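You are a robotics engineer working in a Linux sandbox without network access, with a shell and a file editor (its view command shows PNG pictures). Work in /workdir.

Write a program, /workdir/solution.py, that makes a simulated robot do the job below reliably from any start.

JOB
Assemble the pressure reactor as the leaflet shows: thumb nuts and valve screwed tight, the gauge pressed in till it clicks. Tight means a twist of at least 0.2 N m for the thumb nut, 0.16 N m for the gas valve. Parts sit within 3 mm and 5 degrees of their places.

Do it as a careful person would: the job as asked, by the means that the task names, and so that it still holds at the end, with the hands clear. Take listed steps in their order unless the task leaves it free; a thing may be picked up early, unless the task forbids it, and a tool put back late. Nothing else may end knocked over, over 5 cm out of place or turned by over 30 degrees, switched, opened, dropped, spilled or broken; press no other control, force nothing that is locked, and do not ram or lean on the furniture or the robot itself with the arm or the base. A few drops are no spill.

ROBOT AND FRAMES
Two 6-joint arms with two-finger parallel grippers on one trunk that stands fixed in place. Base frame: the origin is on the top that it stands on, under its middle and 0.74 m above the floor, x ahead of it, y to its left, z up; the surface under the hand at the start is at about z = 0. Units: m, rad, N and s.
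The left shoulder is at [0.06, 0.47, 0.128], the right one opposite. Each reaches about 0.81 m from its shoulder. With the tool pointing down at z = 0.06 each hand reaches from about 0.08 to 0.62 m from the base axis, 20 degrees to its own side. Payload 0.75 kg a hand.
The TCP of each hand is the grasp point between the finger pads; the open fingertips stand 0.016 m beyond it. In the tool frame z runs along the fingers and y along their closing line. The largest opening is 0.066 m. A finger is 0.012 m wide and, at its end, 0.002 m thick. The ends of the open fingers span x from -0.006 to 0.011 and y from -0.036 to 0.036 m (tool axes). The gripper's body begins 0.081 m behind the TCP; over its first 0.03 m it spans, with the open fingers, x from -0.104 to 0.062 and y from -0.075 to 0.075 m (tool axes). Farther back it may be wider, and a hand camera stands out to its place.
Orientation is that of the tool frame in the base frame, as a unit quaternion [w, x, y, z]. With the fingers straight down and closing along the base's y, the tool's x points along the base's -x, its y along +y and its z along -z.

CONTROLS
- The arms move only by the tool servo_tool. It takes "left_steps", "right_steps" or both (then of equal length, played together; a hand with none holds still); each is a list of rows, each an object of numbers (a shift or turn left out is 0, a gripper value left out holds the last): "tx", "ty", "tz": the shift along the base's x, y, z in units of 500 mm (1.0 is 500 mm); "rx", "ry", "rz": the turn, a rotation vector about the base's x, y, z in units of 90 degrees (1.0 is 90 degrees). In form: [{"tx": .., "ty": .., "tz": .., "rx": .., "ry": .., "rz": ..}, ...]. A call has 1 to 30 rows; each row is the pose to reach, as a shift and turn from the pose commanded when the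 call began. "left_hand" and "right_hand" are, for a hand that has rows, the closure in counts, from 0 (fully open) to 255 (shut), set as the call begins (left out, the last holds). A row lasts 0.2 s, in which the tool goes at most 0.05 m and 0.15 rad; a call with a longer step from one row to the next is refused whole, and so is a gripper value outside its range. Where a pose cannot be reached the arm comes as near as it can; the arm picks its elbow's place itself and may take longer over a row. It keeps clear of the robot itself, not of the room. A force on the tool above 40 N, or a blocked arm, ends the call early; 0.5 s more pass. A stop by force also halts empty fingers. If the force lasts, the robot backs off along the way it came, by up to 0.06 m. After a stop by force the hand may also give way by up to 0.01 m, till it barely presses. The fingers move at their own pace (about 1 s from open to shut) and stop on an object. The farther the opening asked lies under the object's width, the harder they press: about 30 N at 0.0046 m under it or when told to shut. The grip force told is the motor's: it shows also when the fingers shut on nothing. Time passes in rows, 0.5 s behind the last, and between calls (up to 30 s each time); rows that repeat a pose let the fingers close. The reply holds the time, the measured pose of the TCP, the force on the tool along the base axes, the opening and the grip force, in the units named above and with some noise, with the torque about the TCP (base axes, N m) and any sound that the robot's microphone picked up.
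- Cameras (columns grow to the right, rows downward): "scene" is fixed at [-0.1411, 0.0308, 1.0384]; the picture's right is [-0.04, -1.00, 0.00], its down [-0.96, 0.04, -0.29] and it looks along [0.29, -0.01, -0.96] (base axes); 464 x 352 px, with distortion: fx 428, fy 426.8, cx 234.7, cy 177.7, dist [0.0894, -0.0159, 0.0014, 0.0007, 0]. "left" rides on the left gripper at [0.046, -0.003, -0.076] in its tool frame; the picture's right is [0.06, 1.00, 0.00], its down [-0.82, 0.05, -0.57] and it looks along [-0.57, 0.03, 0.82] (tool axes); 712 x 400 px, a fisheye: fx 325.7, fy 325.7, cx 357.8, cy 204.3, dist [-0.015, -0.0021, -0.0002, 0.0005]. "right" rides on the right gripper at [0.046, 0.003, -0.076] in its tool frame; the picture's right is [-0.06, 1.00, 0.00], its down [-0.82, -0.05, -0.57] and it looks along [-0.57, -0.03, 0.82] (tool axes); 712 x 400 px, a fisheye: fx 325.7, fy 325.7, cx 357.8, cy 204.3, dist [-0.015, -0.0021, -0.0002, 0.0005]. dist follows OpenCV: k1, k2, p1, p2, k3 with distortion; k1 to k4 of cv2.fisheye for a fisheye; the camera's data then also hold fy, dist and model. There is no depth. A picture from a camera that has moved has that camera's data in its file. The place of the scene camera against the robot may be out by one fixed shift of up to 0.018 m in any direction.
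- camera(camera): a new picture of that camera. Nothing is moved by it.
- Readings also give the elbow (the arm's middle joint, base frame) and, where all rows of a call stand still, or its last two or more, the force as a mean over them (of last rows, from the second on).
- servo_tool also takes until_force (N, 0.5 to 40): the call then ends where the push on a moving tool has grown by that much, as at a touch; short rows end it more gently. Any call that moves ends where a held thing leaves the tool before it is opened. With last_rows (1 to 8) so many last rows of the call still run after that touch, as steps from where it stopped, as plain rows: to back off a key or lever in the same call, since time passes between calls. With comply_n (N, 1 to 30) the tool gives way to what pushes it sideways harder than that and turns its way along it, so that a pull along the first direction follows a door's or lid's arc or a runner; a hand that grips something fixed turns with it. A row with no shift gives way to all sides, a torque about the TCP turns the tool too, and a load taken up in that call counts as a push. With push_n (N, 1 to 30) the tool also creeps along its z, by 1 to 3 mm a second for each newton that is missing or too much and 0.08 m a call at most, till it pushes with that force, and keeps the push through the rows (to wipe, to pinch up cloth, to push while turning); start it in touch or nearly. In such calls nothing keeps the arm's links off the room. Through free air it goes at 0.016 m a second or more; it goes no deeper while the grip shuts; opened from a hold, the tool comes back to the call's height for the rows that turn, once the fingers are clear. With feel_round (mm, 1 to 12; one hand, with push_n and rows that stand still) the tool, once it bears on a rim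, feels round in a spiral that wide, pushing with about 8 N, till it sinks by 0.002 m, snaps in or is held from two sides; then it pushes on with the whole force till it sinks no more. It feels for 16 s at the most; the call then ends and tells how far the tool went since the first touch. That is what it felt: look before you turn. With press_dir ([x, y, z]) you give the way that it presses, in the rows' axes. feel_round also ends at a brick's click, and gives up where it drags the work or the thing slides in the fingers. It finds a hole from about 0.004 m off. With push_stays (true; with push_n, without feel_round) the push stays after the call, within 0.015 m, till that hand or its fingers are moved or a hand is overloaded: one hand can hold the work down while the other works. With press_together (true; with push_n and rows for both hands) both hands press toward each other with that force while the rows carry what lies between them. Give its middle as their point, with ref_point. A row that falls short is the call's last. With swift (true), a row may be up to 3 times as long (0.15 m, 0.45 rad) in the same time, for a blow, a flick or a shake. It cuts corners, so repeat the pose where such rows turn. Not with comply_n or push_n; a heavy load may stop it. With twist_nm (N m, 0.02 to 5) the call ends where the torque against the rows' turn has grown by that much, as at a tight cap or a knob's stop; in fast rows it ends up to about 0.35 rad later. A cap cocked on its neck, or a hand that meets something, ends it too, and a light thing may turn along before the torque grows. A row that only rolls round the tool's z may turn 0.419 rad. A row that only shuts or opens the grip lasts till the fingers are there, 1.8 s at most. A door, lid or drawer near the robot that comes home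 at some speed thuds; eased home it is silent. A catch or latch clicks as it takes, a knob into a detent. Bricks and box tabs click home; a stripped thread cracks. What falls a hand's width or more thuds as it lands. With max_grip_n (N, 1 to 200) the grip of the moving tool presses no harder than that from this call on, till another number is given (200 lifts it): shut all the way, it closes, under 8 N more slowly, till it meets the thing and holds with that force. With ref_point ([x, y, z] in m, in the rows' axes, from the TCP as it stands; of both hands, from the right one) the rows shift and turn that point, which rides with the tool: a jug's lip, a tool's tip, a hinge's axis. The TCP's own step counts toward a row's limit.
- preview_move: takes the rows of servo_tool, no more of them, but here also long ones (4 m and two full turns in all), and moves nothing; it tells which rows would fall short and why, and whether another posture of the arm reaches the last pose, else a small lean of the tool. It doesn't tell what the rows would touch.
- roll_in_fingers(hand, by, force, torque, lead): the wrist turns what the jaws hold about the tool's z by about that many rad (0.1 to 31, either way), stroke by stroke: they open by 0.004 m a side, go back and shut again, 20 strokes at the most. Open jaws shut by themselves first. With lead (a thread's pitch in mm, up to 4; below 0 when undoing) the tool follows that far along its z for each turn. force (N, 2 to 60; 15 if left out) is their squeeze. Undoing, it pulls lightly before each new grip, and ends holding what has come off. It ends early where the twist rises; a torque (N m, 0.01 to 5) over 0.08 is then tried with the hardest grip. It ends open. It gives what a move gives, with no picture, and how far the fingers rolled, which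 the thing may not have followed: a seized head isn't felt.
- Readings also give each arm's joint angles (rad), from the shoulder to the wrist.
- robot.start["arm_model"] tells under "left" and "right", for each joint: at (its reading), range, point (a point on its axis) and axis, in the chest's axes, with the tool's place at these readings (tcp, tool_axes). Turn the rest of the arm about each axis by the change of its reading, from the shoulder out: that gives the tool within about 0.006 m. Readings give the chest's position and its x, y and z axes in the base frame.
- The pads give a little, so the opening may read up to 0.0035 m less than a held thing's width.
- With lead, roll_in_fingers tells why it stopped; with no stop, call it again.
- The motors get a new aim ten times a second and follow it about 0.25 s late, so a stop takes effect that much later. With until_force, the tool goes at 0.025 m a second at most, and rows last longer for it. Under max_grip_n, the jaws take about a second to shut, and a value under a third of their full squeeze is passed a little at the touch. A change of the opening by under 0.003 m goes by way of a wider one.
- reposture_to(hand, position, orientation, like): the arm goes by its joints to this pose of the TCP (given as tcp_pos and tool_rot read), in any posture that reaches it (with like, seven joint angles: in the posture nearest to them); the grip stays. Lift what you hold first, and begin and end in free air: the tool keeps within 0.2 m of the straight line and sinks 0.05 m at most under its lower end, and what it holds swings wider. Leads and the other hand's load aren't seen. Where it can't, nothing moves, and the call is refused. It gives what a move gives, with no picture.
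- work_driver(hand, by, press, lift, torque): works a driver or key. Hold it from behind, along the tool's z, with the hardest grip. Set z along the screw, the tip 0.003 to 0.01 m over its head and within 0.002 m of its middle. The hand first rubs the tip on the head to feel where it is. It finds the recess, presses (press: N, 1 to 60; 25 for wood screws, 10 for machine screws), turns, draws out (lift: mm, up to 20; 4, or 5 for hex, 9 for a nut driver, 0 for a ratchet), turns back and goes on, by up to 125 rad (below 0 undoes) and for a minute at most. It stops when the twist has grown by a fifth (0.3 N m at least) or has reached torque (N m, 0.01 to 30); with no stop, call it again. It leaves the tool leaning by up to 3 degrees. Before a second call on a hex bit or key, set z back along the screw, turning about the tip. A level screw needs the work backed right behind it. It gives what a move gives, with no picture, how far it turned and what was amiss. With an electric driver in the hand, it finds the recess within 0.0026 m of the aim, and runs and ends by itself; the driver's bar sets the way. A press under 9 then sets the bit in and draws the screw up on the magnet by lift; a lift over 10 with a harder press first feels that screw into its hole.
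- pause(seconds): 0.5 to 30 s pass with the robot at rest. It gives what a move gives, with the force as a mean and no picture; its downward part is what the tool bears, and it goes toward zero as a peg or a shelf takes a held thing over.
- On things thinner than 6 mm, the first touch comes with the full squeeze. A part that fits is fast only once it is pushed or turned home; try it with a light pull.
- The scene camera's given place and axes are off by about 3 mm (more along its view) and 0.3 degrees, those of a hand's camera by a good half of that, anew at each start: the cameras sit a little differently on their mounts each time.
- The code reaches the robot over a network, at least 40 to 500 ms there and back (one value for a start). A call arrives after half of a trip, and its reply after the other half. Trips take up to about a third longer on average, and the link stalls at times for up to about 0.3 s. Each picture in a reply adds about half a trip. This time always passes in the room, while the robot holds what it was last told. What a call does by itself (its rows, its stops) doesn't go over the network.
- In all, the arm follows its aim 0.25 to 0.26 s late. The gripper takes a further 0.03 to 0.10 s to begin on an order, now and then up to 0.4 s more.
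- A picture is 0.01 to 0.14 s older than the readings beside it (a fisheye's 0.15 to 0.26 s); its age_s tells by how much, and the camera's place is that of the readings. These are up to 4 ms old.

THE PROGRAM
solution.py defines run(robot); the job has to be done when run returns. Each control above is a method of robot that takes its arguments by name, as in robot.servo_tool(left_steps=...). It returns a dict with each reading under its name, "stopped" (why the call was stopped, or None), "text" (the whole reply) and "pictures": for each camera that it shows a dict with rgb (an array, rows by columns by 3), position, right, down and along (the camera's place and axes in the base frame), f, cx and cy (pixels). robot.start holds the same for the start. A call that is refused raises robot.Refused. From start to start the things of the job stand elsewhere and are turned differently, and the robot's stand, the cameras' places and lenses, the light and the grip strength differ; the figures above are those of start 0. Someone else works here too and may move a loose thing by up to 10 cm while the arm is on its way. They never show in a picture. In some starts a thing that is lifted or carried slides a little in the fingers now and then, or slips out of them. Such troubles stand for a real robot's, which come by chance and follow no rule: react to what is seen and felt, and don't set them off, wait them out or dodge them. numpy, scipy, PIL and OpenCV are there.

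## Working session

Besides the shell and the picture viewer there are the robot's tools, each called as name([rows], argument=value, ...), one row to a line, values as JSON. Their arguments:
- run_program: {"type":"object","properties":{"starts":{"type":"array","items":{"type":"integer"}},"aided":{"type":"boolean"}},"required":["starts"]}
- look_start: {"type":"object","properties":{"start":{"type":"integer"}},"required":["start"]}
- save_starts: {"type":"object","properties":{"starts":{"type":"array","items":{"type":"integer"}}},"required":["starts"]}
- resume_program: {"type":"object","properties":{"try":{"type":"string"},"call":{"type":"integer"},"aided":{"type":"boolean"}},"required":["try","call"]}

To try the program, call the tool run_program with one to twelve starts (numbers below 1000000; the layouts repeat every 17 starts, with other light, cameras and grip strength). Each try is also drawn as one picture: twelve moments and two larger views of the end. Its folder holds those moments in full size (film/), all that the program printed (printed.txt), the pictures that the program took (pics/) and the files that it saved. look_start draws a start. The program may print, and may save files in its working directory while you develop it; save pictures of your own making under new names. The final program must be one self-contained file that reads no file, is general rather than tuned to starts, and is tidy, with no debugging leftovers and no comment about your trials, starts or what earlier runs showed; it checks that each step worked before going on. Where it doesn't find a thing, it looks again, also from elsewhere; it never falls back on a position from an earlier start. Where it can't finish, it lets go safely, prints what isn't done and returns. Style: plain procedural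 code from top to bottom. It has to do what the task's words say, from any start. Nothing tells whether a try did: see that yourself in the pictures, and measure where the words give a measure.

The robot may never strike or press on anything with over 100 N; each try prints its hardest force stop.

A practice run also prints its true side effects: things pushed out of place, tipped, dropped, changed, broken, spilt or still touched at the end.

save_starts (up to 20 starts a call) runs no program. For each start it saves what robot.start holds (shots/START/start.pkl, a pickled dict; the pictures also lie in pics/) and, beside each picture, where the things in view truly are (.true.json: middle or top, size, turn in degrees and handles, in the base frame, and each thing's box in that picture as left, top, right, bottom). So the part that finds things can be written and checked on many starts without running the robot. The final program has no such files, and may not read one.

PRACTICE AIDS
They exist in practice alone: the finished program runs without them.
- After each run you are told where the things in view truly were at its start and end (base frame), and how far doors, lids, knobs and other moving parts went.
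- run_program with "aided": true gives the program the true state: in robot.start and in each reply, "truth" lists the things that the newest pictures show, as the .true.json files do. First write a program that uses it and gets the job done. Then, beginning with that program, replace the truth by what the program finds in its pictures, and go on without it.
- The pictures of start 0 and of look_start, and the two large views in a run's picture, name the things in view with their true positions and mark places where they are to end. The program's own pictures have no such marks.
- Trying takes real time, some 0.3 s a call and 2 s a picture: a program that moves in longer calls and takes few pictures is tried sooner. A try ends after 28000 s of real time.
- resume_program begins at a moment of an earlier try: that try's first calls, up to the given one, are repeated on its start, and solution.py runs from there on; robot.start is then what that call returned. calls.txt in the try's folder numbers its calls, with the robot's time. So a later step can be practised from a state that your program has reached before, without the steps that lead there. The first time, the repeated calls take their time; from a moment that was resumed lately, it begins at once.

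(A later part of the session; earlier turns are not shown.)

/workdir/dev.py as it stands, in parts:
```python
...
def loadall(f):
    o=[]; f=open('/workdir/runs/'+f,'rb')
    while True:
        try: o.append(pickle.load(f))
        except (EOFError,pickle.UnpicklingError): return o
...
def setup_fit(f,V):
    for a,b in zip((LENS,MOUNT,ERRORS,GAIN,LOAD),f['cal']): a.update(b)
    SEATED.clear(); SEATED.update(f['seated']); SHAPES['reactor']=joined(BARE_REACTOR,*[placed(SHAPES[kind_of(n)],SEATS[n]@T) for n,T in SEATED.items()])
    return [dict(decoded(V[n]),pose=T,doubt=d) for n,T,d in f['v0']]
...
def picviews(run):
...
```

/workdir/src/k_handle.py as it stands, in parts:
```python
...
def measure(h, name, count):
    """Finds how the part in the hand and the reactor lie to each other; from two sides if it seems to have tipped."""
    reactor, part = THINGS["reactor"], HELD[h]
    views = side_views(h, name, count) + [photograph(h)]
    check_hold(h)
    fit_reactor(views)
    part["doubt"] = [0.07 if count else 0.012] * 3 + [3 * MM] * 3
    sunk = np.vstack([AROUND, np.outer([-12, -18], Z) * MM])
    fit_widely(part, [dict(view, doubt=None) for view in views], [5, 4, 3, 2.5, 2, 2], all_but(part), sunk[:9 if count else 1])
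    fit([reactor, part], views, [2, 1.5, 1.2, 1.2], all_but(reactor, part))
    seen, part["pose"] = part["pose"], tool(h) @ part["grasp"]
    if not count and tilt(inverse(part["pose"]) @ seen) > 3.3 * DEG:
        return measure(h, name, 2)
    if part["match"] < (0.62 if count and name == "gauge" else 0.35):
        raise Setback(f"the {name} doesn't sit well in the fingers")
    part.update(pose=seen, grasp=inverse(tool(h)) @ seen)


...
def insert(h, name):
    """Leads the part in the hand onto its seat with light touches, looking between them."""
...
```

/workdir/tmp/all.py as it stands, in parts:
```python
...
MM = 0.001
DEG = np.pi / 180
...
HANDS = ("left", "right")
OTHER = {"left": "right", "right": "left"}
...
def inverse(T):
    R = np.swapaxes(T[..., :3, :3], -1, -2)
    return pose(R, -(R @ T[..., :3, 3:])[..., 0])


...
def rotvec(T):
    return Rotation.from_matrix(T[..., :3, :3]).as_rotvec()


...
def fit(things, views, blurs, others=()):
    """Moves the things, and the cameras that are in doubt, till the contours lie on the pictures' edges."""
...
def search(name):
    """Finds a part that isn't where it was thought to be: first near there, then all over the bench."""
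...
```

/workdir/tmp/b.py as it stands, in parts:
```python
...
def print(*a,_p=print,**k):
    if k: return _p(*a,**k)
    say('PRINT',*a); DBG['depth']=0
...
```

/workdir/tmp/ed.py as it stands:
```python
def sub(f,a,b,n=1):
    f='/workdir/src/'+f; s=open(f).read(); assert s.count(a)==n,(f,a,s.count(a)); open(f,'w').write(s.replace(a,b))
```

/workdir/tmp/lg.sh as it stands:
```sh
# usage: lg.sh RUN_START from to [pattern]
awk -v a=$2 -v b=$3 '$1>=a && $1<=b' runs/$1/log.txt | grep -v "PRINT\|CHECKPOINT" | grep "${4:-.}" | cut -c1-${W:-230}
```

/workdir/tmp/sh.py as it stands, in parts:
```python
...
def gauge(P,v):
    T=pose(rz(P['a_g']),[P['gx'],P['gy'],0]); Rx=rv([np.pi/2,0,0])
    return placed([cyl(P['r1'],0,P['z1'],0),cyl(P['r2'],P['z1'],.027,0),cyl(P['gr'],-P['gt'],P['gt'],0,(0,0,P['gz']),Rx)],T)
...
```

```bash
cd /workdir && sh tmp/lg.sh 052_start239 626 652 2>/dev/null | cut -c1-230 | head -50; echo; tail -42 runs/052_start228/log.txt | cut -c1-240; echo; tail -36 runs/050_start214/log.txt | cut -c1-240
```

```text
626 t1326 c65   spin 5.31 felt 0.048 lag 0.77 turned 16.3 [ -0.7  -1.1 147.7] [1.2, -1.9, 5.2] 24.7 TRUE fourth nut [0.256, 0.019, 0.146] yaw -30.0 tilt 0 z [0.13, 0.161] -90.0 tilt 0 z [0.118, 0.16]
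629 t1330 c65   glide left [-0.5 -0.2  0.1]  [-2.8, 5.1, -2.8] 41.5 
630 t1334 c65   spin -5.40 felt 0.016 lag -0.58 turned 21.6 [ -1.8  -1.  155.5] [-0.1, -0.4, 0.6] 41.5 TRUE fourth nut [0.256, 0.019, 0.146] yaw -31.0 tilt 0 z [0.13, 0.161] -90.0 tilt 0 z [0.118, 0.16]
632 t1336 c65   settle left 2 [ 0.2  0.1 -0.8] [0.1 0.  0.3]  [2.2, -2.6, 1.4]
633 t1338 c65   grip left 24.8 25.2 33.1 True
634 t1339 c65   spin 0.10 felt 0.058 lag 0.86 turned 21.6 [ -0.6  -0.4 145.4] [1.4, -2.3, 6.5] 24.8 TRUE fourth nut [0.256, 0.019, 0.146] yaw -35.0 tilt 0 z [0.13, 0.161] -90.0 tilt 0 z [0.118, 0.16]
635 t1339 c65 TEXT servo_tool ['stopped in row 14 (left hand): the torque grew by the amount asked; the commanded pose is now the measured one']
635 t1343 c65 SETBACK in spin the left wrist was held up
639 t1349 c65   glide left [-2.4 -0.3  7.6]  [-3.2, 5.9, -2.7] 41.7 
640 t1351 c65 SCREW fourth nut 0.075
643 t1363 c65   travel left [259.8  21.4 208.5] [-0.5  1.   7.6]
644 t1363 c65   fit#184 [110] reactor m0.77 n329 d[-0.3 -0.1  0.6] r[-0.7  0.  -0.3] e[0.3 0.4 0.2]
648 t1370 c66   settle left 4 [ 0.2  0.5 -1.1] [ 0.2 -0.   0.2]  [-1.8, 3.2, -2.3]
649 t1372 c66   grip left 24.7 25.2 32.8 True
650 t1373 c66   spin 0.10 felt 0.063 lag 0.15 turned 21.7 [ -0.6  -0.1 147.9] [0.1, -1.2, 8.1] 24.7 TRUE fourth nut [0.256, 0.019, 0.145] yaw 100.0 tilt 0 z [0.129, 0.16] -90.0 tilt 0 z [0.118, 0.16]
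651 t1377 c66   spin 5.30 felt 0.037 lag 0.89 turned 21.8 [ -1.3  -0.5 147. ] [-0.5, 0.7, 3.8] 24.7 TRUE fourth nut [0.256, 0.019, 0.144] yaw 156.0 tilt 0 z [0.128, 0.159] -90.0 tilt 0 z [0.118, 0.16]

937 t1562 c75   travel right [ 111.1 -265.2  101.5] [-1.1 -0.  -1.2]
938 t1562 c75   fit#206 [149, 150] gauge m0.85 n252 d[0.2 1.1 0.3] r[-1.6  0.6  1. ] e[0.  0.1 0.1]
940 t1565 c75   settle right 2 [-0.4 -0.1  0.2] [ 0.6 -0.1 -0.4]  [-1.7, -2.3, -1.1]
941 t1566 c75   settle right 1 [-0.5  0.4 -0.5] [-0.1  0.3  0.1]  [0.8, 0.4, 2.2]
942 t1568 c75   grip right 21.4 21.6 33.3 True
943 t1570 c75   glide right [ 0.3  0.1 -1.7]  [0.4, 1.3, -3.4] 21.4 
943 t1570 c75 INSERT right gauge
944 t1574 c75   travel right [284.4 -64.  301.7] [ 0.9 -2.1  1.7]
945 t1575 c75   settle right 1 [ 0.9 -0.3 -2.4] [-0.5  0.2 -0.1] seat [  0.9  -0.3 222.6] tilt 0.6 [2.7, 5.0, 2.4]
946 t1580 c75   travel left [254.6  55.9 246.7] [-1.   0.4  1.7]
949 t1592 c75   travel left [169.8 -57.3 268.9] [-0.5  0.7  3.6]
951 t1592 c76   fit#207 [151, 152, 153] reactor m0.74 n1134 d[ 1.4 -3.6  1.6] r[-1.4 -0.2 -0.4] e[0.2 0.4 0.3]
951 t1592 c76   fit#208 [151, 152, 153] gauge m0.86 n350 d[ 0.4  0.5 -1.1] r[ 0.4 -1.1 -0. ] e[0.1 0.1 0.1]
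951 t1592 c76   fit#209 [151, 152, 153] reactor m0.70 n1126 d[0.8 0.3 0.4] r[ 0.2 -0.3 -0. ] e[0.2 0.3 0.2] gauge m0.84 n343 d[-0.2 -1.   0.6] r[-0.3 -0.2  0.5] e[0.1 0.1 0.1]
951 t1592 c76 MEASURE gauge seat [  0.5  -2.7 224. ] tilt 1.4
952 t1594 c76   settle right 1 [-0.5  0.8  1.4] [ 0.4  0.  -0.2] seat [ -0.5   0.8 217.4] tilt 0.4 [-1.6, -4.8, -3.4]
954 t1594 c76   fit#210 [154, 155] reactor m0.73 n755 d[ 1.8 -4.5  2.2] r[-1.6 -0.3 -0.3] e[0.2 0.4 0.3]
954 t1594 c76   fit#211 [154, 155] gauge m0.89 n204 d[ 1.3  1.1 -0.6] r[ 0.6  0.2 -3.2] e[0.2 0.1 0.1]
954 t1594 c76   fit#212 [154, 155] reactor m0.69 n754 d[ 0.4  0.5 -0.2] r[ 0.2 -0.1  0.1] e[0.2 0.3 0.2] gauge m0.89 n204 d[ 0.  -0.7  0.1] r[ 0.  -0.5  0. ] e[0.1 0.1 0.1]
954 t1594 c76 MEASURE gauge seat [  1.    1.6 216.9] tilt 1.2
955 t1596 c76     nudge seat [  0.4   1.1 214.7] tilt 0.6 [-2.0, -3.5, -2.9] TRUE gauge [0.283, -0.057, 0.253] yaw -90.0 tilt 1 z [0.215, 0.291]
956 t1596 c76     nudge seat [ -0.2  -0.1 212.2] tilt 0.3 [-1.5, -4.4, -3.5] TRUE gauge [0.283, -0.058, 0.25] yaw -89.0 tilt 2 z [0.212, 0.288]
957 t1598 c76     nudge seat [ -1.2   0.3 210.2] tilt 0.3 [-0.7, 1.0, 0.9] TRUE gauge [0.282, -0.058, 0.248] yaw -88.0 tilt 2 z [0.21, 0.286]
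958 t1598 c76     nudge seat [ -0.1   0.7 209.1] tilt 0.3 [-0.8, -0.4, 0.1] TRUE gauge [0.283, -0.058, 0.247] yaw -88.0 tilt 2 z [0.209, 0.285]
959 t1599 c76     nudge seat [  0.5   0.1 208.2] tilt 0.4 [1.7, 1.4, 2.2] TRUE gauge [0.284, -0.058, 0.246] yaw -88.0 tilt 2 z [0.207, 0.284]
960 t1600 c76     nudge seat [  1.2   0.2 202.9] tilt 0.5 [2.6, 3.1, 2.8] TRUE gauge [0.285, -0.058, 0.241] yaw -88.0 tilt 2 z [0.202, 0.279]
961 t1601 c76     nudge seat [  1.3   0.3 201.8] tilt 0.5 [2.5, 3.5, 1.7] TRUE gauge [0.285, -0.058, 0.24] yaw -87.0 tilt 2 z [0.201, 0.278]
962 t1602 c76     nudge seat [  1.3   0.6 199. ] tilt 0.6 [3.7, 3.4, 4.0] TRUE gauge [0.285, -0.058, 0.237] yaw -87.0 tilt 2 z [0.198, 0.275]
963 t1602 c76 TEXT servo_tool ['heard: snap']
963 t1603 c76     nudge seat [  1.4  -0.1 197.8] tilt 0.7 [1.4, -0.8, -4.1] TRUE gauge [0.285, -0.058, 0.236] yaw -87.0 tilt 2 z [0.197, 0.274]
966 t1607 c76   glide right [-0.   0.4  0.2]  [-2.7, -4.5, -3.1] 32.2 
968 t1607 c77   fit#213 [156, 157] reactor m0.77 n986 d[ 1.1 -1.9  0.8] r[-0.8 -0.1  0.4] e[0.1 0.2 0.2]
968 t1607 c77   fit#214 [156, 157] gauge m0.90 n287 d[-0.   0.1  0.1] r[-1.1 -0.4  1.2] e[0.1 0.1 0.1]
968 t1607 c77   fit#215 [156, 157] gauge m0.29 n278 d[ 0.7 -1.3 -4.9] r[ 4.6 -1.2  0. ] e[0.2 0.1 0.2]
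968 t1607 c77 INSPECT gauge [  0.3  -0.9 198.1] tilt 1.1 yaw -178.7 TRUE gauge [0.285, -0.059, 0.236] yaw -87.0 tilt 0 z [0.198, 0.273]
968 t1607 c77 STEP put_on ('gauge',) True
968 t1607 c77 CHECKPOINT ('put_on', 'gauge')
970 t1617 c77   travel right [ 169.1 -308.7  268.4] [-0.9  1.2 -1.6]
972 t1622 c77   travel left [169.7 308.3 268.3] [-0.4 -1.6 -1.8]
972 t1622 c77 STEP clear_hands () True
972 t1622 c77 CHECKPOINT ('clear_hands',)
972 t1622 c77 PRINT The reactor is assembled.

942 t1475 c68 INSERT right gauge
944 t1484 c68   travel right [283.8 -65.2 292.4] [-0.8  0.6 -3.5]
945 t1484 c68   settle right 1 [ 0.3  0.5 -0.8] [-0.2 -0.2  0.2] seat [  0.2   0.5 224.2] tilt 0.3 [3.5, 5.7, 2.5]
946 t1490 c68   travel left [256.9  52.6 241.7] [0.7 1.  0.1]
949 t1501 c69   travel left [171.6 -62.7 263.6] [ 0.5 -0.8  1.5]
951 t1501 c69   fit#226 [148, 149, 150] reactor m0.76 n1078 d[ 0.6 -3.6  1.8] r[-1.1 -0.2 -0.4] e[0.2 0.4 0.3]
951 t1501 c69   fit#227 [148, 149, 150] gauge m0.87 n349 d[-0.   0.8 -0.4] r[-1.4 -2.   0.1] e[0.1 0.1 0.1]
951 t1501 c70   fit#228 [148, 149, 150] reactor m0.71 n1084 d[ 0.1 -0.3  0.4] r[-0.  -0.  -0.1] e[0.2 0.3 0.2] gauge m0.84 n343 d[ 0.2 -0.7  0.5] r[-0.1 -0.2 -0.3] e[0.1 0.1 0.2]
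951 t1501 c70 MEASURE gauge seat [  1.6  -3.2 224.8] tilt 2.1
952 t1503 c70   settle right 1 [ 0.4 -1.4  0.6] [ 0.2 -0.3  0. ] seat [  0.4  -1.4 216.6] tilt 0.4 [0.8, 1.1, 0.9]
954 t1503 c70   fit#229 [151, 152] reactor m0.74 n735 d[ 0.4 -3.7  0.9] r[-1.2 -0.1 -0.5] e[0.2 0.4 0.3]
954 t1503 c70   fit#230 [151, 152] gauge m0.84 n207 d[ 1.3  0.2 -0.1] r[ 0.6  1.8 -4. ] e[0.2 0.1 0.1]
954 t1503 c70   fit#231 [151, 152] reactor m0.69 n740 d[ 0.2  0.5 -1.1] r[ 0.1 -0.1  0.1] e[0.2 0.3 0.2] gauge m0.84 n207 d[-0.1 -0.1 -0.9] r[ 0.1 -1.1  0.4] e[0.1 0.1 0.1]
954 t1503 c70 MEASURE gauge seat [  1.   -1.5 217.9] tilt 1.1
955 t1504 c70     nudge seat [ -0.3  -0.  212.2] tilt 0.9 [-2.9, -4.1, -3.6] TRUE gauge [0.284, -0.058, 0.249] yaw -89.0 tilt 1 z [0.211, 0.287]
956 t1505 c70     nudge seat [  0.3   0.9 212.4] tilt 0.5 [1.2, 0.3, 0.5] TRUE gauge [0.284, -0.057, 0.249] yaw -88.0 tilt 1 z [0.211, 0.287]
957 t1506 c70     nudge seat [  0.    0.2 210.6] tilt 0.4 [2.4, 2.6, 0.7] TRUE gauge [0.284, -0.058, 0.247] yaw -87.0 tilt 1 z [0.209, 0.285]
958 t1507 c70     nudge seat [  1.4  -0.6 207.7] tilt 0.2 [1.7, 2.9, 1.2] TRUE gauge [0.285, -0.058, 0.244] yaw -87.0 tilt 2 z [0.206, 0.282]
959 t1507 c70     nudge seat [  1.2  -0.5 207.3] tilt 0.2 [1.6, 1.7, 0.9] TRUE gauge [0.285, -0.058, 0.244] yaw -87.0 tilt 2 z [0.206, 0.282]
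960 t1508 c70     nudge seat [  1.2  -0.4 205.7] tilt 0.4 [1.9, 3.4, 2.0] TRUE gauge [0.284, -0.058, 0.242] yaw -87.0 tilt 2 z [0.204, 0.28]
961 t1509 c70     nudge seat [  1.   -0.7 203.1] tilt 0.4 [3.3, 3.8, 1.8] TRUE gauge [0.284, -0.058, 0.239] yaw -87.0 tilt 2 z [0.201, 0.278]
962 t1510 c70     nudge seat [  0.7  -0.3 200.3] tilt 0.4 [3.6, 2.8, 6.1] TRUE gauge [0.285, -0.058, 0.237] yaw -87.0 tilt 2 z [0.198, 0.275]
963 t1510 c70 TEXT servo_tool ['heard: snap']
963 t1511 c70     nudge seat [  0.9  -0.6 199.2] tilt 0.5 [4.7, 0.0, 7.9] TRUE gauge [0.285, -0.058, 0.236] yaw -87.0 tilt 2 z [0.197, 0.274]
966 t1514 c70   glide right [-0.  -0.5 -1.1]  [-4.5, -4.8, -4.2] 33.2 
968 t1514 c70   fit#232 [153, 154] reactor m0.75 n957 d[-0.  -2.5  1.1] r[-0.7  0.1  0.2] e[0.1 0.2 0.2]
968 t1514 c70   fit#233 [153, 154] gauge m0.88 n289 d[-0.1  0.1  0.1] r[-0.3 -0.6  2.1] e[0.1 0.1 0.1]
968 t1514 c71   fit#234 [153, 154] gauge m0.32 n266 d[ 0.2 -0.2 -2.5] r[4.2 0.5 1.2] e[0.2 0.1 0.2]
968 t1514 c71 INSPECT gauge [  0.5  -0.2 198.1] tilt 0.7 yaw -178.0 TRUE gauge [0.285, -0.059, 0.236] yaw -87.0 tilt 0 z [0.198, 0.273]
968 t1514 c71 STEP put_on ('gauge',) True
968 t1514 c71 CHECKPOINT ('put_on', 'gauge')
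969 t1519 c71   travel right [ 171.2 -308.9  269.5] [ 1.2  1.1 -0.5]
971 t1524 c71   travel left [170.4 311.4 265.1] [ 0.4  1.3 -4.9]
971 t1524 c71 STEP clear_hands () True
971 t1524 c71 CHECKPOINT ('clear_hands',)
971 t1524 c71 PRINT The reactor is assembled.
```

```bash
cd /workdir && cat > tmp/t63.py <<'E'
import re,glob,numpy as np
R=[]
for f in sorted(glob.glob('runs/04[2-5]*/log.txt')+glob.glob('runs/05[02]*/log.txt')):
    L=open(f).read().split('\n'); k=[i for i,l in enumerate(L) if 'INSERT' in l and 'gauge' in l]
    if not k: continue
    w=[l for l in L[:k[-1]] if ' grip ' in l][-1].split()[5]
    two=quick=0; nq=0; end=None
    for l in L[k[-1]:]:
        m=re.search(r'fit#\d+ \[(.*?)\].*gauge m\S+ n\d+ d\[.*?\] r\[(.*?)\]',l)
        if 'snap' in l: end=0
        if m and end is None:
            z=float(m[2].split()[2])
            if m[1].count(',')==2: two+=z; quick=0
            else: quick+=z; nq+=.5
        m=re.search(r'INSPECT gauge.*?yaw (\S+) TRUE.*yaw (\S+)',l)
        if m: end=(float(m[1])%360-180,float(m[2])+90)
    if end: print(f[5:17],w,'two %.1f quick %.1f n%d  seen %.1f true %.0f  without %.1f'%(two,quick,nq,*end,end[1]+quick)); R.append([end[1],end[1]+quick,end[1]+.5*quick,end[1]+.75*quick])
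R=np.array(R); print(len(R),np.sqrt((R**2).mean(0)),np.abs(R).max(0))
E
python3 tmp/t63.py
```

```text
042_start160 21.3 two -0.1 quick -3.2 n1  seen 1.4 true 3  without -0.2
042_start161 21.3 two 0.9 quick -0.7 n1  seen -0.4 true 0  without -0.7
042_start163 21.2 two 0.2 quick -1.5 n1  seen 0.3 true 1  without -0.5
042_start165 48.7 two 0.2 quick 0.0 n1  seen -0.7 true 0  without 0.0
042_start166 48.7 two 0.2 quick -0.2 n1  seen 0.5 true 1  without 0.8
042_start167 48.6 two 1.5 quick -2.0 n1  seen -0.1 true -1  without -3.0
042_start168 48.5 two -0.6 quick 0.5 n1  seen 0.2 true 0  without 0.5
042_start169 48.7 two 0.5 quick 0.8 n1  seen -1.2 true -2  without -1.2
042_start170 49.1 two 1.9 quick -1.2 n2  seen 0.8 true 1  without -0.2
042_start172 48.6 two -0.2 quick 0.2 n1  seen 0.6 true 0  without 0.2
042_start176 21.4 two 0.7 quick 0.0 n1  seen -0.5 true -1  without -1.0
044_start177 21.3 two 0.5 quick -2.7 n1  seen 0.8 true 2  without -0.7
044_start178 21.1 two 0.8 quick -0.5 n1  seen -0.9 true -1  without -1.5
044_start179 21.3 two 1.2 quick 0.3 n1  seen -1.3 true -2  without -1.7
044_start180 21.1 two 1.0 quick -1.4 n1  seen -0.1 true 1  without -0.4
044_start181 48.9 two -0.1 quick -0.3 n1  seen -0.2 true 0  without -0.3
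044_start183 48.4 two 0.3 quick -0.1 n1  seen 0.0 true 0  without -0.1
044_start188 20.8 two -2.6 quick -1.2 n1  seen 0.5 true 1  without -0.2
044_start190 21.1 two 1.5 quick -0.5 n1  seen -1.0 true -1  without -1.5
044_start191 21.5 two -1.1 quick 1.6 n1  seen -0.1 true 0  without 1.6
044_start192 48.8 two 0.7 quick 0.0 n3  seen 1.0 true 1  without 1.0
045_start164 48.5 two 0.5 quick 0.1 n1  seen -0.6 true 0  without 0.1
045_start181 49.1 two -0.8 quick 0.3 n1  seen -0.2 true 0  without 0.3
045_start182 48.5 two 0.9 quick 0.0 n1  seen 0.2 true 0  without 0.0
045_start183 48.8 two 0.0 quick -0.1 n1  seen -0.1 true 0  without -0.1
050_start212 21.5 two 0.3 quick -0.7 n1  seen 0.5 true 1  without 0.3
050_start213 21.3 two 1.2 quick -0.2 n1  seen -1.3 true -2  without -2.2
050_start214 21.5 two -0.2 quick -3.6 n1  seen 2.0 true 3  without -0.6
050_start215 48.8 two -0.4 quick 0.0 n1  seen -0.4 true 0  without 0.0
050_start216 49.1 two -2.5 quick -0.2 n1  seen 0.3 true 1  without 0.8
050_start217 48.5 two -1.3 quick -0.1 n1  seen 0.7 true 1  without 0.9
050_start218 21.2 two 0.9 quick 0.0 n1  seen -0.9 true -1  without -1.0
050_start219 48.8 two 0.0 quick 0.0 n3  seen 0.3 true 0  without 0.0
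050_start220 48.7 two -0.2 quick 0.3 n1  seen 0.0 true 0  without 0.3
050_start221 48.7 two 2.2 quick 0.6 n2  seen 0.2 true -1  without -0.4
050_start222 21.5 two 0.4 quick -0.9 n1  seen 0.0 true 1  without 0.1
050_start223 48.7 two -2.3 quick 0.0 n1  seen 0.7 true 0  without 0.0
052_start218 21.3 two -0.1 quick 0.9 n1  seen -0.1 true -1  without -0.1
052_start228 21.4 two 0.5 quick -3.2 n1  seen 1.3 true 3  without -0.2
052_start236 48.8 two 0.0 quick 0.2 n1  seen 0.0 true 0  without 0.2
052_start237 49.0 two -0.1 quick -0.1 n1  seen 0.0 true 0  without -0.1
052_start238 48.8 two 5.1 quick -1.6 n2  seen -0.1 true 0  without -1.6
052_start239 21.3 two 0.1 quick -1.0 n1  seen -0.2 true 1  without 0.0
052_start240 48.8 two -0.3 quick 0.3 n1  seen -0.1 true 0  without 0.3
052_start241 21.3 two 0.4 quick 0.3 n1  seen -1.2 true -2  without -1.7
052_start242 21.0 two -1.0 quick 1.2 n1  seen 0.0 true 0  without 1.2
052_start243 48.7 two 1.7 quick 0.0 n3  seen 0.1 true 0  without 0.0
052_start244 21.3 two 0.5 quick -0.1 n1  seen -0.7 true -1  without -1.1
052_start245 21.2 two 0.7 quick -2.2 n1  seen 1.0 true 2  without -0.2
49 [1.19522861 0.91885021 0.8845903  0.85141689] [3.  3.  2.1 2.5]
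```

```bash
cd /workdir && ls runs/052_start228; cat > tmp/t64.py <<'E'
import sys; sys.path.insert(0,'/workdir')
from dev import *
for run in ('052_start228','052_start245','050_start214','052_start238','052_start242','052_start239'):
    F=loadall(run+'/fits.pkl'); P=picviews(run); P=[P[n] for n in sorted(P)]; M=loadall(run+'/mov.pkl')
    k=[i for i,f in enumerate(F) if len(f['t0'])==1 and f['t0'][0]['kind']=='gauge' and f['t0'][0]['doubt'][0]==.012][-1]; f=F[k]
    q={h:[m for m in M if m['h']==h and m['n']<=f['call']][-1]['q'] for h in HANDS}; h=P[f['v0'][-1][0]]['hand']
    w=float([l for l in open('runs/%s/log.txt'%run) if ' grip ' in l][-1].split()[5])*MM
    V={n:dict(P[n],q=q,opening={h:w,OTHER[h]:.066}) for n,_,_ in f['v0']}
    out=[]
    for d in (.012,.007,.005):
        views=setup_fit(f,V); t=dict(f['t0'][0],doubt=[.012,.012,d]+[.003]*3); fit([t],views,f['blurs'],f['others']); fit([t],views,[2,1.5,1.2,1.2],f['others'])
        out.append('%.3f: yaw %.1f m%.2f foot %s'%(d,rotvec(t['pose']@inverse(f['t0'][0]['pose']))[2]/DEG,t['match'],((t['pose']-f['t0'][0]['pose'])[:3,3]*1e3).round(1)))
    print(run,*out)
E
python3 tmp/t64.py
```

```text
calls.txt
ck.pkl
film
film.png
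fits.pkl
log.txt
mov.pkl
pics
printed.txt
solution.py
views.pkl
052_start228 0.012: yaw -4.5 m0.82 foot [ 1.4  1.4 -0.6] 0.007: yaw -3.3 m0.82 foot [ 0.7  1.4 -0.6] 0.005: yaw -2.3 m0.80 foot [ 0.1  1.5 -0.6]
052_start245 0.012: yaw -3.3 m0.86 foot [ 2.1  0.7 -0. ] 0.007: yaw -2.5 m0.86 foot [ 1.4  0.7 -0.1] 0.005: yaw -1.8 m0.85 foot [ 0.6  0.7 -0.1]
050_start214 0.012: yaw -5.7 m0.78 foot [-0.9  0.8 -0.2] 0.007: yaw -3.4 m0.77 foot [-2.9  0.7 -0.1] 0.005: yaw -2.4 m0.75 foot [-3.1  0.7 -0.1]
052_start238 0.012: yaw 3.5 m0.75 foot [-0.5 -0.   0.7] 0.007: yaw 2.7 m0.75 foot [-0.4  0.   0.7] 0.005: yaw 2.0 m0.75 foot [-0.5  0.   0.7]
052_start242 0.012: yaw 1.1 m0.77 foot [ 3.4  0.2 -0.7] 0.007: yaw 0.7 m0.78 foot [ 3.6  0.3 -0.7] 0.005: yaw 0.5 m0.79 foot [ 3.6  0.1 -0.7]
052_start239 0.012: yaw -1.0 m0.79 foot [-0.6 -0.1 -0.5] 0.007: yaw -0.7 m0.79 foot [-0.6 -0.1 -0.5] 0.005: yaw -0.5 m0.79 foot [-0.6 -0.1 -0.5]
```

```bash
cd /workdir && cp -r src src_bak_052 && python3 - <<'E'
import sys; sys.path.insert(0,'tmp')
from ed import sub
sub('k_handle.py','''    part["doubt"] = [0.07 if count else 0.012] * 3 + [3 * MM] * 3
''','''    part["doubt"] = ([0.07] * 3 if count else [0.012, 0.012, 0.005 if name == "gauge" else 0.012]) + [3 * MM] * 3
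''')
E
cat src/*.py > solution.py; diff -r src src_bak_052; python3 -c "import solution" && grep -n "open(\|pickle\|truth\|imread\|imwrite\|sleep" solution.py; grep -n "^import\|^from" solution.py; cp solution.py tmp/sol053.py
```

```text
diff -r src/k_handle.py src_bak_052/k_handle.py
154c154
<     part["doubt"] = ([0.07] * 3 if count else [0.012, 0.012, 0.005 if name == "gauge" else 0.012]) + [3 * MM] * 3
---
>     part["doubt"] = [0.07 if count else 0.012] * 3 + [3 * MM] * 3
7:import cv2
8:import numpy as np
9:from scipy.spatial.transform import Rotation
```

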